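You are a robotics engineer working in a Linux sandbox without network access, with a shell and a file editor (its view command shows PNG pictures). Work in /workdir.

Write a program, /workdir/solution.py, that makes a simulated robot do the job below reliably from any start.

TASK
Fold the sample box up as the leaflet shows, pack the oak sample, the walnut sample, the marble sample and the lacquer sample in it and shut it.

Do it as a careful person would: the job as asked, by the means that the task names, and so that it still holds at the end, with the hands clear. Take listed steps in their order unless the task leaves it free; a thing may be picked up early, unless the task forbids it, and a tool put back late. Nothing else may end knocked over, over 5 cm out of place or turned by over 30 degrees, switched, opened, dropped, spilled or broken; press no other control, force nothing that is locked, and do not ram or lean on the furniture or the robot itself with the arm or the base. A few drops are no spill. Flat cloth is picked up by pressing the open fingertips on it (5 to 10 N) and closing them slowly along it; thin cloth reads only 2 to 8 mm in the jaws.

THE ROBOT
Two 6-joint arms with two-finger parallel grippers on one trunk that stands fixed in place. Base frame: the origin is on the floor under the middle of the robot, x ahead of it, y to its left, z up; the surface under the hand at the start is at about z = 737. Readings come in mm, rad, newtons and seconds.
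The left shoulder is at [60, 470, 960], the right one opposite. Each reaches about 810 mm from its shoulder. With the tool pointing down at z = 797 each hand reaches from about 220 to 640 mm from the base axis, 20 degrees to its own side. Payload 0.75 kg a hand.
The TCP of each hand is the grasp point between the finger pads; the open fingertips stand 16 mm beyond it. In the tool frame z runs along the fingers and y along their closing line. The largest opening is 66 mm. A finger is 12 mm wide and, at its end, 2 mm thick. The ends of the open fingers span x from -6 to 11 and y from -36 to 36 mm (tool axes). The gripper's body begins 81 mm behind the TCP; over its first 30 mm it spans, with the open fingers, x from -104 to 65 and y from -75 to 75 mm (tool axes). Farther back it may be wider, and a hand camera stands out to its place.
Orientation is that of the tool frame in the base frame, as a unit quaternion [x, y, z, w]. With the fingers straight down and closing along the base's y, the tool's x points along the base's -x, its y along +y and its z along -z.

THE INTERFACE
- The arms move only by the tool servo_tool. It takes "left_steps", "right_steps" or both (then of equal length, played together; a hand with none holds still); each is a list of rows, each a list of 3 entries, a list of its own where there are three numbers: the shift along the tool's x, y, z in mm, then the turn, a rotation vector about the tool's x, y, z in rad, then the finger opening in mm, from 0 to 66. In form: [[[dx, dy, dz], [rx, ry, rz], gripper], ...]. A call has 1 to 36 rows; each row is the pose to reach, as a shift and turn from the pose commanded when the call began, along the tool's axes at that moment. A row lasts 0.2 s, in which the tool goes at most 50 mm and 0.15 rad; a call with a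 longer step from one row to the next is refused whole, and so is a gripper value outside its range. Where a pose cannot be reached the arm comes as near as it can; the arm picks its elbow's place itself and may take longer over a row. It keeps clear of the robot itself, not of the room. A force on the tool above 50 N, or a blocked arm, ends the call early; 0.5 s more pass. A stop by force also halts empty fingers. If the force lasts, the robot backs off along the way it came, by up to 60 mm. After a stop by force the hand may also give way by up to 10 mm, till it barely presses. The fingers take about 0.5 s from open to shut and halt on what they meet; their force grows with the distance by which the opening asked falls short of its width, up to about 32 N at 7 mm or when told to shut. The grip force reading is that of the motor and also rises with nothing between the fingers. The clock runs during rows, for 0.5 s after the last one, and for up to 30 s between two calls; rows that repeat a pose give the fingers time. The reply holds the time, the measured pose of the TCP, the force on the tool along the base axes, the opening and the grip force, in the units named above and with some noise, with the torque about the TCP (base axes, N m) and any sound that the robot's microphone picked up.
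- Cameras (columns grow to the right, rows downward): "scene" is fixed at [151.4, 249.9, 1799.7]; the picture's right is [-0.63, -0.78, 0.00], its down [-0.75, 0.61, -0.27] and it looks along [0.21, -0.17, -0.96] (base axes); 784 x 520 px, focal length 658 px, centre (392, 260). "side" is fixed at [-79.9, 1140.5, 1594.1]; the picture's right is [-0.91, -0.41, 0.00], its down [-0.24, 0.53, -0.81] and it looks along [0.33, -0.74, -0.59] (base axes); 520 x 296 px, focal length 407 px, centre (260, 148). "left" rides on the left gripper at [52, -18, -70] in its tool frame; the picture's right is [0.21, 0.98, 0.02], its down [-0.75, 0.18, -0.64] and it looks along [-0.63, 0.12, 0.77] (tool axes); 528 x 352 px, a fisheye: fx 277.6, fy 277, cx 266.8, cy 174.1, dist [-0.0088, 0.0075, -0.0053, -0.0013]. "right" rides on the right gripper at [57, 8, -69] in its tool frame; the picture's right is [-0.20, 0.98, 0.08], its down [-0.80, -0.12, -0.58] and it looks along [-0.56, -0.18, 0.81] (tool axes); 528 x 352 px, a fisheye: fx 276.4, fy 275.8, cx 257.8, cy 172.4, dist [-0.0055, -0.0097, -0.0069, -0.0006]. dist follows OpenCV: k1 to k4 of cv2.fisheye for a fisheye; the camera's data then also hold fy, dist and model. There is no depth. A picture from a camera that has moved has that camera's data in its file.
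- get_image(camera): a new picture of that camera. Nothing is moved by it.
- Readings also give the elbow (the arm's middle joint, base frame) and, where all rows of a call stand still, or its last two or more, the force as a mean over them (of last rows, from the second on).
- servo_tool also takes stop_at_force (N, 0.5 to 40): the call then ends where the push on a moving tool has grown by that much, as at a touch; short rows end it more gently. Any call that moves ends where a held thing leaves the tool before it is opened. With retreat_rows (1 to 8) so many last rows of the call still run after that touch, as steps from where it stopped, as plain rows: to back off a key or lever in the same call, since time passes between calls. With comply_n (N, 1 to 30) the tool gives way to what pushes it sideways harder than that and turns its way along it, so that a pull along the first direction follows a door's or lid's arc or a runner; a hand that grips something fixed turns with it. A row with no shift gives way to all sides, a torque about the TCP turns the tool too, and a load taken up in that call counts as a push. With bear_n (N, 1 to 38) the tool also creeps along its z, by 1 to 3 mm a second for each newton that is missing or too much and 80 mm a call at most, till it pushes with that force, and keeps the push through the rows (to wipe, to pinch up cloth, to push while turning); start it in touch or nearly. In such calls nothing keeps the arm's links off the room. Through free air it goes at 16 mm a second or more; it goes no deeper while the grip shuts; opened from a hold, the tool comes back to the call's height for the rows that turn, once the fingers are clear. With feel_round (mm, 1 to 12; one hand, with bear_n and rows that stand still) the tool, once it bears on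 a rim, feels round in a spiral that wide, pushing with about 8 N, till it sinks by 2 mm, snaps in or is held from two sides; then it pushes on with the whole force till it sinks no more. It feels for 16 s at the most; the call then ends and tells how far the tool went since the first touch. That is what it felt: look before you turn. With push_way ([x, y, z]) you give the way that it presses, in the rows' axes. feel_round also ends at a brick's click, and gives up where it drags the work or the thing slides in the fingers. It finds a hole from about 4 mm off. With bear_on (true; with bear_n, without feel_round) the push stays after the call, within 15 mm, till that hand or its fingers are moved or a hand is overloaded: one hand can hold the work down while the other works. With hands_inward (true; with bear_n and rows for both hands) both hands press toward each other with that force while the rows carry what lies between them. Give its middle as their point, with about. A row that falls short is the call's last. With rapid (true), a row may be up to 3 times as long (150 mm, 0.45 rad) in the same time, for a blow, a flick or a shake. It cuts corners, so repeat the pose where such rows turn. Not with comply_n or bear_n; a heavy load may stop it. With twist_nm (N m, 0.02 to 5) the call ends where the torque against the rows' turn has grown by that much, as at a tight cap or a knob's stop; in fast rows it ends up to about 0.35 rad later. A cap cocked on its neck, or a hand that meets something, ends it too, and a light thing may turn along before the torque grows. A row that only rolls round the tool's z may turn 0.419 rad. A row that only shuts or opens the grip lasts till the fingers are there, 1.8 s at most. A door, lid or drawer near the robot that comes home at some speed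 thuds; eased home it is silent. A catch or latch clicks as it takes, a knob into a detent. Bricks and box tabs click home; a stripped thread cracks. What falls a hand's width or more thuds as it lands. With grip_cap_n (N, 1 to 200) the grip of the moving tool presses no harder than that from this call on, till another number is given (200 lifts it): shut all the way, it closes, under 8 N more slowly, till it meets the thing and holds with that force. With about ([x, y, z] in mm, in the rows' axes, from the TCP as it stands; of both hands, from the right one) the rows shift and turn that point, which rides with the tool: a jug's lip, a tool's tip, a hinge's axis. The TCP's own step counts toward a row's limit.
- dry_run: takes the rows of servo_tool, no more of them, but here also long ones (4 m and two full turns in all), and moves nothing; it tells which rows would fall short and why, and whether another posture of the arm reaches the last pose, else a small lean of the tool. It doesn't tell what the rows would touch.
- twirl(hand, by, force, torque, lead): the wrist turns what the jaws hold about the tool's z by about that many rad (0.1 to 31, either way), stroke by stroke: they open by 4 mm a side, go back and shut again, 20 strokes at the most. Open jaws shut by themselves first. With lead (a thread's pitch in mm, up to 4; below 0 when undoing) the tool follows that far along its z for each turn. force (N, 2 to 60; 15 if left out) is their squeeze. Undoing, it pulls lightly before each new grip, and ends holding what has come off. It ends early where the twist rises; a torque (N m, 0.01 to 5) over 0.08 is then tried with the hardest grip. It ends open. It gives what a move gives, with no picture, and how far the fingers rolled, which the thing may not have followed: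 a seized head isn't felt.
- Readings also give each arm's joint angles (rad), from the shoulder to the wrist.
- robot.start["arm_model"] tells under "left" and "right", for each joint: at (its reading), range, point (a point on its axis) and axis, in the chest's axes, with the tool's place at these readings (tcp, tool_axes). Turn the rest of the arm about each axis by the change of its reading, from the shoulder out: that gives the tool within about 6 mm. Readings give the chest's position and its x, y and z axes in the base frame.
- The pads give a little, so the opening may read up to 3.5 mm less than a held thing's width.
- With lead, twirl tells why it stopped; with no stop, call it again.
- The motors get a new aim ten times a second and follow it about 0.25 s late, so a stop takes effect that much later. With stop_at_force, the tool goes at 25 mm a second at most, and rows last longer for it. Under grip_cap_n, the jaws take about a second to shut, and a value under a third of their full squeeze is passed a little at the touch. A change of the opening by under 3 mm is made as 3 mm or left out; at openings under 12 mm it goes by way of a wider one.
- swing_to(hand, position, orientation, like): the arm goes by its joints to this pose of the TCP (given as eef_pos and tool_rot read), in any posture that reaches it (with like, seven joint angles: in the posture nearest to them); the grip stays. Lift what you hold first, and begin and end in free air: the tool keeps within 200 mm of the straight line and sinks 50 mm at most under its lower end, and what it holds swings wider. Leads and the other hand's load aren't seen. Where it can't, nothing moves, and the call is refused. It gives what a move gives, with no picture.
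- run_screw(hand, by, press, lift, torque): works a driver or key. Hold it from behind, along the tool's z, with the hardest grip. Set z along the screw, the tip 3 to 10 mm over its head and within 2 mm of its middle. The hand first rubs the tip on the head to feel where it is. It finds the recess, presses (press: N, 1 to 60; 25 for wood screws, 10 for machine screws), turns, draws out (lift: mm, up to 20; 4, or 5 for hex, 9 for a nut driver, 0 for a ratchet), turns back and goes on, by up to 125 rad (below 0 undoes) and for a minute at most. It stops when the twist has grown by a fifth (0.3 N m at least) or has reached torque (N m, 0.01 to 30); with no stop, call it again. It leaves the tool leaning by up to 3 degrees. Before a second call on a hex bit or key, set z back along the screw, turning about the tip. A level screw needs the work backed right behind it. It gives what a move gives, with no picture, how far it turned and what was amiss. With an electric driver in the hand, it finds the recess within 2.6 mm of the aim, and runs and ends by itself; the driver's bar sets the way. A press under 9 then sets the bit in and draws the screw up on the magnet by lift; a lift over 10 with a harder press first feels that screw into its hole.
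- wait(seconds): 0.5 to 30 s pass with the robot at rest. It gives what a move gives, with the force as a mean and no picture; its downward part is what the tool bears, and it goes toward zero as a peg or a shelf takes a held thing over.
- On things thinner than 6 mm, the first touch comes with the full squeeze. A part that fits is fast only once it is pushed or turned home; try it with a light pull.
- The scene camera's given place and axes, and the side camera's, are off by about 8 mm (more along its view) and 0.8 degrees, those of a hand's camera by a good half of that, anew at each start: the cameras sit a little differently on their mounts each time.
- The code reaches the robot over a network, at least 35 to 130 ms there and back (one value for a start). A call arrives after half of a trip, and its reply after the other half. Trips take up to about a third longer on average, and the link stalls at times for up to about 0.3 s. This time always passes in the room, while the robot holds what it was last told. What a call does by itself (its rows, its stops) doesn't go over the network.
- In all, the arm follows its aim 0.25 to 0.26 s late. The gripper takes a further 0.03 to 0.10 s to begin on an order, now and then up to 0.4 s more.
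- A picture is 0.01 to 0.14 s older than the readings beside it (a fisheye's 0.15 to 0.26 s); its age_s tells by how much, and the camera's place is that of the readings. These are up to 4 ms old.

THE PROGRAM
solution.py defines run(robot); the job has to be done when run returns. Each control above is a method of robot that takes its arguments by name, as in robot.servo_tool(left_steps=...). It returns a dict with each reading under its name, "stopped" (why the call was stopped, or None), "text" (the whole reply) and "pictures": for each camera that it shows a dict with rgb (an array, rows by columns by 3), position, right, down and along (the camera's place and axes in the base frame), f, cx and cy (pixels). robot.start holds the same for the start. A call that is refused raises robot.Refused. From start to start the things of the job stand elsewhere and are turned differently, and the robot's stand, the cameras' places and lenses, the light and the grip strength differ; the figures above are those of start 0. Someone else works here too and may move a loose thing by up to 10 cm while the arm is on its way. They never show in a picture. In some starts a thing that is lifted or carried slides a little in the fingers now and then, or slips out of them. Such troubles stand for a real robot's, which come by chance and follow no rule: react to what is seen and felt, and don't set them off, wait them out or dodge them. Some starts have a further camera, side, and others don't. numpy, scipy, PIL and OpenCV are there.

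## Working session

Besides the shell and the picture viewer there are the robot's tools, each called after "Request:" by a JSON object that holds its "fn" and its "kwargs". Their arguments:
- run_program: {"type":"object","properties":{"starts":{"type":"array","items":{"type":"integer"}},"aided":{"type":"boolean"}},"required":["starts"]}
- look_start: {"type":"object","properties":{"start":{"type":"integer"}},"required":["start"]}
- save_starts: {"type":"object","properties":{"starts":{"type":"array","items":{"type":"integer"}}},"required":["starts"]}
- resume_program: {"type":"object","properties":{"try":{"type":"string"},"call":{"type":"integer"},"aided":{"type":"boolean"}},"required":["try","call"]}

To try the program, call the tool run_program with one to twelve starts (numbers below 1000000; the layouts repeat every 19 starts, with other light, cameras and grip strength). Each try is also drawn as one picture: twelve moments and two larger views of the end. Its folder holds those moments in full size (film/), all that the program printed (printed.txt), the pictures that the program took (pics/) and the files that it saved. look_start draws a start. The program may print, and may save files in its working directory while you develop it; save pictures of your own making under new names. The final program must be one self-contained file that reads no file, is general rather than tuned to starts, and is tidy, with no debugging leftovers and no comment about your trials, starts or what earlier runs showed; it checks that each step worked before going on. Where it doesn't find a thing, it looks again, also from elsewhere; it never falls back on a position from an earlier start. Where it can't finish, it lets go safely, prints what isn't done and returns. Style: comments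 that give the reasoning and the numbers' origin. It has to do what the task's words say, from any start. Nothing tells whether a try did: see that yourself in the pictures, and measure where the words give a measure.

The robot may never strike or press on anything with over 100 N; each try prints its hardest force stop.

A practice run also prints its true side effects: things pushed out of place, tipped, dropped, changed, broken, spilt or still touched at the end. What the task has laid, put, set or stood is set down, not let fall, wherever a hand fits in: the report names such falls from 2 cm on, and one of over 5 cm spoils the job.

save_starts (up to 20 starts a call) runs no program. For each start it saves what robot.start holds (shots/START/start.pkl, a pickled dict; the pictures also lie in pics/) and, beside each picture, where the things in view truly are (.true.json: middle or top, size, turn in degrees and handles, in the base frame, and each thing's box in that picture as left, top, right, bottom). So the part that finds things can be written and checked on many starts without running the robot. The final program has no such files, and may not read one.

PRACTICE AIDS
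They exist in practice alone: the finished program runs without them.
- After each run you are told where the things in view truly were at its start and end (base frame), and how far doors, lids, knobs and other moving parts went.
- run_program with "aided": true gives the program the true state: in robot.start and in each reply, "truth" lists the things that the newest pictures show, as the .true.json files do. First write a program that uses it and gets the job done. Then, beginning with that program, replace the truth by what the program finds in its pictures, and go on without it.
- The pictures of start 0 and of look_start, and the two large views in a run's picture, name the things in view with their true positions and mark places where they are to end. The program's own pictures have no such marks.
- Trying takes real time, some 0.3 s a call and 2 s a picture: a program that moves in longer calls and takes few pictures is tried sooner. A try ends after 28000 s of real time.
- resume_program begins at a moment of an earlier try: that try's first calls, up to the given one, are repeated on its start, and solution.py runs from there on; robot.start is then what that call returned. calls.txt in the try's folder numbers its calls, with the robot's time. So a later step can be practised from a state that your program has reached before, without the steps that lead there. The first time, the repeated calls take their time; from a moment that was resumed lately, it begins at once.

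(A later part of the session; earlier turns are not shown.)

```bash
cd /workdir && ls runs | tail -12 && wc -l src/*.py && cat src/a_core.py
```

```text
102_start7
102_start8
103_start5
104_start8
105_start8
107_start7
108_start11
108_start12
108_start13
108_start18
108_start5
108_start8
   523 src/a_core.py
   491 src/b_vision.py
   149 src/c_table.py
   280 src/d_bench.py
   551 src/e_fold.py
   389 src/f_pack.py
    64 src/g_run.py
    95 src/z_dev.py
  2542 total
"""Fold the sample box, pack the four samples in it and shut it.

The blank lies loose and its creases spring back, so it is first slid to where both
arms reach it: one hand holds it down while the other bends a panel past its place.
The hand cameras are calibrated on the flat blank, and after every step a hinged
model of the blank is fitted to their pictures to see what the step achieved.

Lengths are in mm, forces in N, joint angles in rad and all other angles in degrees.
The box frame has its origin on the table under the middle of the box's floor, with
y toward the lid and z up.
"""
import re
from collections import namedtuple
from functools import lru_cache
from itertools import product

import cv2
import numpy as np
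from scipy import ndimage
from scipy.optimize import linear_sum_assignment
from scipy.spatial.distance import cdist
from scipy.spatial.transform import Rotation


class Setback(Exception):
    """A step did not go as planned; it may be tried again after a new look."""


class OutOfReach(Setback):
    """No hand can do a step with the things where they are."""


class GiveUp(Exception):
    """The job cannot be finished."""


# ---------------------------------------------------------------- geometry

UP = np.array([0.0, 0.0, 1.0])

# A pose of a hand: the point midway between its fingertips, its axes, its opening.
Pose = namedtuple("Pose", "p R width")


def vec(*values):
    return np.array(values, float)


def norm(v):
    return np.linalg.norm(v, axis=-1)


def cos_sin(angle):
    return vec(np.cos(np.radians(angle)), np.sin(np.radians(angle)))


def level(angle):
    """The horizontal unit vector with that bearing."""
    return vec(*cos_sin(angle), 0)


def bearing(v):
    return np.degrees(np.arctan2(v[1], v[0]))


def wrap(angle):
    return (angle + 180) % 360 - 180


def about(axis, radians):
    """Rotation about the coordinate axis 0, 1 or 2."""
    j, k = (axis + 1) % 3, (axis + 2) % 3
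    R = np.eye(3)
    R[j, j] = R[k, k] = np.cos(radians)
    R[k, j] = np.sin(radians)
    R[j, k] = -R[k, j]
    return R


def rot_x(angle):
    return about(0, np.radians(angle))


def rot_y(angle):
    return about(1, np.radians(angle))


def rot_z(angle):
    return about(2, np.radians(angle))


def from_rotvec(v):
    return cv2.Rodrigues(np.asarray(v, float))[0]


def to_rotvec(R):
    return Rotation.from_matrix(R).as_rotvec()


def tipped(toward, angle):
    """Rotation that tips the vertical over by `angle` toward a bearing."""
    return rot_z(toward) @ rot_y(angle) @ rot_z(-toward)


def hand_axes(closing, lean=0, tilt=0, flip=1):
    """Axes of a hand that points down and closes along the bearing `closing`.

    `tilt` tips the hand's body away from that bearing, `lean` tips it sideways
    (both fingertips stay level), and `flip` = -1 turns it half round.
    """
    down = np.array([[0, flip, 0], [flip, 0, 0], [0, 0, -1.0]])
    return rot_z(closing) @ rot_y(-tilt) @ rot_x(-lean) @ down


def shifted(pose, shift):
    return pose._replace(p=pose.p + shift)


def swung(pose, pivot, R):
    return Pose(pivot + R @ (pose.p - pivot), R @ pose.R, pose.width)


def opened(pose, width):
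    return pose._replace(width=width)


def between(start, poses, step, turn):
    """The poses with others filled in, at most `step` mm and `turn` rad apart."""
    filled = []
    for end in poses:
        swing = to_rotvec(start.R.T @ end.R)
        count = int(np.ceil(max(norm(end.p - start.p) / step, norm(swing) / turn, 1)))
        for part in np.arange(1, count + 1) / count:
            filled.append(Pose(start.p + (end.p - start.p) * part,
                               start.R @ from_rotvec(swing * part), end.width))
        start = end
    return filled


# ---------------------------------------------------------------- one arm

# Link lengths, the kink of the upper arm and the joint ranges, from the arm model.
UPPER_ARM, FOREARM, WRIST_TO_TIP, KINK = 305.85, 300.0, 215.7, 0.19595
JOINT_LOW = vec(-3.054, -1.815, 0.035, -3.054, -1.8326, -3.054)
JOINT_HIGH = vec(3.054, 1.2217, 3.107, 3.054, 2.199, 3.054)
TCP_TO_TIP, OPEN = 16.0, 66.0
# How the soft joints lag their command, identified from commands and readings:
# stiffness (N m/rad), sag per N m of gravity, and the dead band of friction (rad).
STIFFNESS = vec(200, 300, 400, 75, 100, 30)
SAG = vec(0, -0.0028, -0.0018, -0.0135, -0.0026, 0)
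DEAD_BAND = vec(0.0027, 0.0095, 0.0072, 0.0018, 0.0033, 0.004)
DEAD_BAND_PER_LOAD = vec(0, 0.00125, 0, 0, 0, 0)
# Balls that cover the hand, measured in pictures of it: tool x, tool y (a finger's
# from its pad), height above the fingertips, radius.
FINGER_BALLS = [(0, 2, 5, 6), (0, 5, 20, 12), (0, 10, 45, 19), (0, 12, 75, 26)]
BODY_BALLS = ([(0, y, 107, 27) for y in (-54, -20, 20, 54)]
              + [(0, 0, height, 40) for height in (145, 185, 216)]
              + [(58, 0, 97, 25), (-55, 0, 135, 33), (-80, 0, 135, 33)])


class Arm:
    """Kinematics of one arm, and what has to be commanded to get it somewhere.

    `q` are true joint angles: the readings plus the calibrated `offset`.
    """

    def __init__(self, name, reply):
        self.name = name
        self.side = 1 if name == "left" else -1
        self.signs = vec(-self.side, 1, 1, -self.side, 1, -self.side)
        self.shoulder = vec(60, 470 * self.side, reply["chest position"][2])
        # Calibration: joint offsets, shift of the shoulder, error of the camera mount.
        self.offset, self.shift, self.mount = np.zeros(6), np.zeros(3), np.zeros(6)
        self.drift = np.zeros(3)  # from where the hand is to where the robot takes it to be
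        self.push = np.zeros(3)  # force that the fingertips are to exert
        self.read(reply)
        self.start_over(min(self.width, OPEN))

    def read(self, reply):
        # The position is read more finely than the joints, so it refines them.
        q = np.delete(reply[self.name + "_joint angles"], 2)
        R = self.forward(q)[1]
        tip = reply[self.name + "_eef_pos"] + R[:, 2] * TCP_TO_TIP + self.shift
        self.reading = self.inverse(tip, R, q)
        self.width, self.grip = reply[self.name + "_width"], reply[self.name + "_grip_force"]
        self.force = norm(reply[self.name + "_force"])

    @property
    def q(self):
        return self.reading + self.offset

    @property
    def pose(self):
        return Pose(*self.forward(self.q), self.width)

    def stopped(self):
        """After a stop the robot commands the place where the arm is, sag included."""
        self.command = self.reading + self.lead(self.q, 0)
        self.command_known = False

    def start_over(self, width):
        """Take the place where the arm is as its goal."""
        self.stopped()
        self.goal_q, self.goal = self.q, opened(self.pose, width)
        self.heading, self.trim = np.zeros(6), np.zeros(6)

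    def chain(self, q):
        """Shoulder, elbow, wrist, the tool's axes and the six joint axes."""
        a = q * self.signs
        waist = about(2, a[0])
        fore = waist @ about(1, a[1] + a[2] - np.pi / 2)
        rolled = fore @ about(0, a[3])
        R = (rolled @ about(1, a[4]) @ about(0, a[5]))[:, ::-1] * [-1, 1, 1]
        shoulder = self.shoulder + self.shift
        elbow = shoulder + waist @ about(1, a[1] + KINK)[:, 2] * UPPER_ARM
        axes = vec(waist[:, 2], waist[:, 1], waist[:, 1], fore[:, 0], rolled[:, 1], R[:, 2])
        return shoulder, elbow, elbow + fore[:, 0] * FOREARM, R, axes * self.signs[:, None]

    def forward(self, q):
        wrist, R = self.chain(q)[2:4]
        return wrist + R[:, 2] * WRIST_TO_TIP, R

    def inverse(self, p, R, near):
        """Joint angles for a pose: of the two wrist postures, the one nearer `near`."""
        wrist = p - R[:, 2] * WRIST_TO_TIP - self.shoulder - self.shift
        a, b = UPPER_ARM, FOREARM
        span = np.clip(norm(wrist), 20, a + b - 1e-3)
        upper = (np.arctan2(norm(wrist[:2]), wrist[2])
                 - np.arccos((a * a + span * span - b * b) / (2 * a * span)))
        bend = np.pi - np.arccos((a * a + b * b - span * span) / (2 * a * b))
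        waist = np.arctan2(wrist[1], wrist[0])
        fore = about(2, waist) @ about(1, upper + bend - np.pi / 2)
        M = fore.T @ (R * [-1, 1, 1])[:, ::-1]
        postures = []
        for k in (1, -1):
            q = self.signs * vec(waist, upper - KINK, bend + KINK,
                                 np.arctan2(k * M[1, 0], -k * M[2, 0]),
                                 k * np.arccos(np.clip(M[0, 0], -1, 1)),
                                 np.arctan2(k * M[0, 1], k * M[0, 2]))
            postures.append(near + (q - near + np.pi) % (2 * np.pi) - np.pi)
        return min(postures, key=lambda q: abs(q - near).sum())

    def posture(self, pose):
        """Joint angles for a pose, with the forearm not rolled much past a quarter turn."""
        q = self.inverse(pose.p, pose.R, vec(0.8, 0.8, 1, 0, 0.3, 0))
        other = q * [1, 1, 1, 1, -1, 1] - np.sign(q) * [0, 0, 0, np.pi, 0, np.pi]
        return min(q, other, key=lambda q: abs(q[3]) + 0.66 * (q[4] < 0))

    def lead(self, q, heading):
        """How far the command must lie ahead of q, for joints going by `heading`."""
        shoulder, elbow, wrist, R, axes = self.chain(q)
        pivots = vec(shoulder, shoulder, elbow, wrist, wrist, wrist)
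        load = np.zeros(6)
        for mass, middle, carriers in ((0.8, 0.3 * shoulder + 0.7 * elbow, 2),
                                       (0.85, 0.3 * elbow + 0.7 * wrist, 3),
                                       (0.9, wrist + R[:, 2] * 90, 5)):
            lever = middle - pivots
            torque = (axes[:, 1] * lever[:, 0] - axes[:, 0] * lever[:, 1]) * mass * 9.81e-3
            load[:carriers] += torque[:carriers]
        return load * SAG + heading * (DEAD_BAND + abs(load) * DEAD_BAND_PER_LOAD)

    def command_for(self, q):
        """The command that brings the joints to q while the tips exert `push`."""
        shoulder, elbow, wrist, R, axes = self.chain(q)
        levers = (wrist + R[:, 2] * WRIST_TO_TIP
                  - vec(shoulder, shoulder, elbow, wrist, wrist, wrist))
        give = np.cross(axes, levers) @ self.push / 1000 / STIFFNESS
        return q - self.offset + self.lead(q, self.heading) + self.trim + give

    def tcp(self, command):
        """The TCP's pose for a command, as the robot itself reckons it."""
        p, R = self.forward(command)
        return p - self.shift - R[:, 2] * TCP_TO_TIP, R

    def steps(self, rows):
        """Joint commands with openings as servo_tool's argument."""
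        p0, R0 = self.tcp(self.command)
        poses = [(*self.tcp(command), float(np.clip(width, 0, OPEN))) for command, width in rows]
        return {self.name + "_steps": [[(R0.T @ (p - p0)).tolist(), to_rotvec(R0.T @ R).tolist(), width]
                                       for p, R, width in poses]}

    def balls(self, q, width):
        """Rows of x, y, z, radius that cover the hand and the forearm."""
        _, elbow, wrist, R, _ = self.chain(q)
        hand = vec(*[(x, k * (width / 2 + y), height, radius)
                     for x, y, height, radius in FINGER_BALLS for k in (1, -1)], *BODY_BALLS)
        hand[:, 2] = WRIST_TO_TIP - hand[:, 2]
        hand[:, :3] = wrist + hand[:, :3] @ R.T
        forearm = np.full((6, 4), 50.0)
        forearm[:, :3] = wrist + np.outer(np.arange(1, 7) / 6, elbow - wrist)
        return np.vstack([hand, forearm])

    def drawn_in(self, pose):
        """The pose, drawn toward the shoulder if the wrist would be out of reach."""
        wrist = pose.p - pose.R[:, 2] * WRIST_TO_TIP - self.shoulder
        reach = np.sqrt(592 ** 2 - wrist[2] ** 2) - 0.15 * max(wrist[2], 0)
        return shifted(pose, -wrist * [1, 1, 0] * max(0, 1 - reach / norm(wrist[:2])))


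def gap(balls, others):
    """The least distance between two sets of balls."""
    if not len(balls) or not len(others):
        return np.inf
    return (cdist(balls[:, :3], others[:, :3]) - balls[:, 3:] - others[:, 3]).min()


# ---------------------------------------------------------------- moving both arms

# The platform that carries the arms overhangs the table: front edge, underside, top.
PLATFORM_X, PLATFORM_LOW, PLATFORM_HIGH = 192.0, 773.0, 833.0
TABLE_Z = 737.0  # as told, to within 10 mm; the calibration finds the true height
NO_BALLS = np.zeros((0, 4))

# A checked way for one arm. `margin` is the room to spare, in mm or their like.
Way = namedtuple("Way", "arm make option poses q balls margin cost")


class Rig:
    """Plans and sends the motions of the two arms."""

    def __init__(self, robot):
        self.robot = robot
        self.left, self.right = self.arms = [Arm(name, robot.start) for name in ("left", "right")]
        self.obstacles = NO_BALLS  # the leaflet's stand
        self.table_z = TABLE_Z
        self.clicks = 0

    def other(self, arm):
        return self.right if arm is self.left else self.left

    def call(self, control, **arguments):
        try:
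            reply = getattr(self.robot, control)(**arguments)
        except self.robot.Refused as refusal:
            raise Setback(f"{control} was refused: {refusal}") from None
        if control not in ("get_image", "dry_run"):
            for arm in self.arms:
                arm.read(reply)
        self.clicks += reply["text"].count("click")
        DEV.reply(control, reply)  # DEV
        return reply

    def wait(self, seconds):
        self.call("wait", seconds=seconds)

    def move(self, arm, poses, step=25, turn=0.1, dwell=0, touching=False, **options):
        """Go through the poses in straight lines, then stay for `dwell` rows.

        In free air, what the arm falls short by is trimmed off its next commands.
        """
        poses = between(arm.goal, poses, step, turn)
        free = not (touching or arm.push.any())
        q, moved_from, rows = arm.goal_q, (arm.q if free else arm.goal_q.copy()), []
        for pose in poses + poses[-1:] * dwell:
            q = arm.inverse(pose.p, pose.R, q)
            if (np.any(q - arm.offset < JOINT_LOW + 0.02) or np.any(q - arm.offset > JOINT_HIGH - 0.02)
                    or norm(arm.forward(q)[0] - pose.p) > 1):
                raise Setback(f"the {arm.name} arm does not reach {pose.p.round()}")
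            moving = abs(q - moved_from) > 0.0015
            arm.heading[moving] = np.sign(q - moved_from)[moving]
            moved_from[moving] = q[moving]
            rows.append((arm.command_for(q), pose.width))
        arm.goal_q, arm.goal = q, poses[-1]
        before = arm.q
        self.send(arm, rows, 42 if free else 12, options)
        DEV.moved(arm, free)  # DEV
        if free:
            # A joint that has stayed stuck beyond its goal tells nothing.
            tells = (abs(arm.q - before) > 0.002) | ((q - arm.q) * arm.heading > 0)
            arm.trim += 0.6 * tells * np.clip(q - arm.q, -0.01, 0.01)

    def send(self, arm, rows, longest, options):
        """Send joint commands as servo rows, each within the limits for a row."""
        while rows:
            split, last = [], arm.command
            for command, width in rows:
                (p0, R0), (p1, R1) = arm.tcp(last), arm.tcp(command)
                count = int(np.ceil(max(norm(p1 - p0) / longest, norm(to_rotvec(R0.T @ R1)) / 0.135,
                                        abs(command - last).max() / 0.16, 1) - 1e-3))
                split += [(last + (command - last) * k / count, width) for k in range(1, count + 1)]
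                last = command
            reply = self.call("servo_tool", **arm.steps(split[:36]), **options)
            (arm.command, width), rows = split[:36][-1], split[36:]
            other = self.other(arm)
            if "held thing left" in reply["text"]:
                # Card that slides in the jaws ends a call too; callers check the opening.
                # A stop resets both hands' commands, so the other has to take up its push anew.
                arm.stopped()
                other.stopped()
                if other.push.any():
                    self.move(other, [other.goal])
                row = re.search(r"in row (\d+)", reply["text"])
                rows = split[(int(row.group(1)) if row else len(split[:36])) - 1:]
            elif reply["stopped"] or "out of reach" in reply["text"]:
                arm.start_over(width)
                other.stopped()
                raise Setback(f"the {arm.name} arm was stopped: {reply['stopped'] or 'out of reach'}")

    def settle(self, arm):
        """In free air, close in on the goal until it is met to about a millimetre."""
        for _ in range(3):
            if norm(arm.pose.p - arm.goal.p) > 1.2:
                self.move(arm, [arm.goal])
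        if norm(arm.pose.p - arm.goal.p) > 6:
            arm.trim[:] = 0
            raise Setback(f"something is in the {arm.name} hand's way")

    def insist(self, arm, along=None):
        """Against springy card the arm gives by about 2 mm a newton: push to make that up.

        With `along`, only what is missing in that direction counts.
        """
        for _ in range(2):
            short = arm.goal.p - arm.pose.p
            if along is not None:
                short = along * (along @ short)
            if norm(short) > 1.2:
                arm.push = arm.push + np.clip(0.7 * short, -4, 4)
                self.move(arm, [arm.goal])

    def bear_down(self, arm):
        """Press as hard as is safe: till the reading, which stops a call at 50 N, is near 38 N."""
        for _ in range(4):
            arm.push = arm.push - UP * np.clip(0.8 * (38 - arm.force), -5, 18)
            self.move(arm, [arm.goal])

    def pin_command(self, arm):
        """Rows count from the last command, which only swing_to sets outright."""
        if not arm.command_known:
            arm.trim[:] = 0
            command = arm.command_for(arm.goal_q)
            p, R = arm.tcp(command)
            self.call("swing_to", hand=arm.name, position=p.tolist(),
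                      orientation=Rotation.from_matrix(R).as_quat().tolist(),
                      like=np.insert(command, 2, 0).tolist())
            arm.command, arm.command_known = command, True

    def room(self, balls):
        """Distance of balls from platform and obstacles, and but for fingers from the table."""
        x, _, z, radius = balls.T
        beyond = np.maximum([x - PLATFORM_X, np.maximum(z - PLATFORM_HIGH, PLATFORM_LOW - z)], 0)
        return min((np.hypot(*beyond) - radius).min(), gap(balls, self.obstacles),
                   (z - radius)[radius > 20].min() - self.table_z)

    def ways(self, arm, make, options, cost=lambda *option: 0, avoid=NO_BALLS):
        """The options for which the arm can go through the poses `make(*option)`."""
        found = []
        for option in options:
            poses = make(*option)
            q = first = arm.posture(poses[0])
            margin, balls = np.inf, []
            for pose in poses:
                last, q = q, arm.inverse(pose.p, pose.R, q)
                # Keep off the joints' ends, the stretched elbow and the straight wrist.
                margin = min(margin, 200 * (min(*(q - JOINT_LOW), *(JOINT_HIGH - q)) - 0.05),
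                             200 * (q[2] - 0.4), 200 * (q[4] * np.sign(first[4]) - 0.15),
                             40 * (1.2 - abs(q[3] - last[3])))
                if margin < 0:
                    break
                balls.append(arm.balls(q, pose.width))
            else:
                balls = np.vstack(balls)
                # The balls are up to 10 mm larger than what they cover.
                margin = min(margin, self.room(balls) + 10, gap(balls, avoid) + 3)
                if margin > 0:
                    found.append(Way(arm, make, option, poses, first, balls, margin, cost(*option)))
        return found

    def apart(self, arm, balls, others):
        """The gap between an arm and the other: the true one, or that which the robot reckons."""
        return min(gap(balls, others), gap(balls, others + np.r_[self.other(arm).drift - arm.drift, -4]))

    def clearance(self, way):
        """The way's margin, with the other arm where it now is."""
        other = self.other(way.arm)
        return min(way.margin, self.apart(way.arm, way.balls, other.balls(other.q, other.width)) + 10)

    @staticmethod
    def merit(way, margin):
        """Room counts up to 25 mm; beyond, what is cheap and needs little turning wins."""
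        return min(margin, 25) - way.cost - 0.5 * abs(way.q - way.arm.goal_q)[3:].sum()

    def best(self, ways, purpose):
        if not ways:
            raise OutOfReach(f"no hand reaches to {purpose}")
        way = max(ways, key=lambda way: self.merit(way, self.clearance(way)))
        DEV.log("plan", purpose, way.arm.name, way.option, round(way.margin), round(self.clearance(way)))  # DEV
        return way

    def travel(self, arm, pose, near, avoid):
        """Go to a pose by the joints, as directly as the things to `avoid` allow."""
        self.pin_command(arm)
        other = self.other(arm)
        end = arm.inverse(pose.p, pose.R, near)
        lowest = min(arm.goal.p[2], pose.p[2])

        def raised(pose, q, rise, aside):
            pose = arm.drawn_in(shifted(pose, vec(0, aside * arm.side, rise)))
            return arm.inverse(pose.p, pose.R, q)

        routes = []
        for rise, aside in ((0, 0), (50, 0), (120, 0), (50, 100), (150, 150)):
            knots = [arm.goal_q, end]
            if rise:
                knots[1:1] = [raised(arm.goal, arm.goal_q, rise, aside), raised(pose, end, rise, aside)]
            route = np.vstack([np.linspace(a, b, int(abs(b - a).max() / 0.09) + 2)[1:]
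                               for a, b in zip(knots, knots[1:])])
            poses = [Pose(*arm.forward(q), pose.width) for q in route]
            balls = np.vstack([arm.balls(q, max(pose.width, arm.width)) for q in route])
            dip = lowest - min(step.p[2] for step in poses)
            apart = self.apart(arm, balls, other.balls(other.q, other.width))
            room = min(self.room(balls), gap(balls, avoid), apart, 25 - dip, 15)
            if apart < 35:  # the robot has its own idea of the arms' shape
                rows = [(arm.command_for(q), pose.width) for q in route[::len(route) // 36 + 1]]
                room -= 100 * ("short" in self.call("dry_run", **arm.steps(rows))["text"])
            routes.append((room - 0.02 * rise, poses))
            if routes[-1][0] > 11:
                break
        room, poses = max(routes, key=lambda route: route[0])
        if room < 5: DEV.log("tight travel", arm.name, [round(r[0]) for r in routes])  # DEV
        if room < -15:
            raise Setback(f"the {arm.name} arm finds no free way")
        self.move(arm, poses, step=40, turn=0.13, dwell=1)
```

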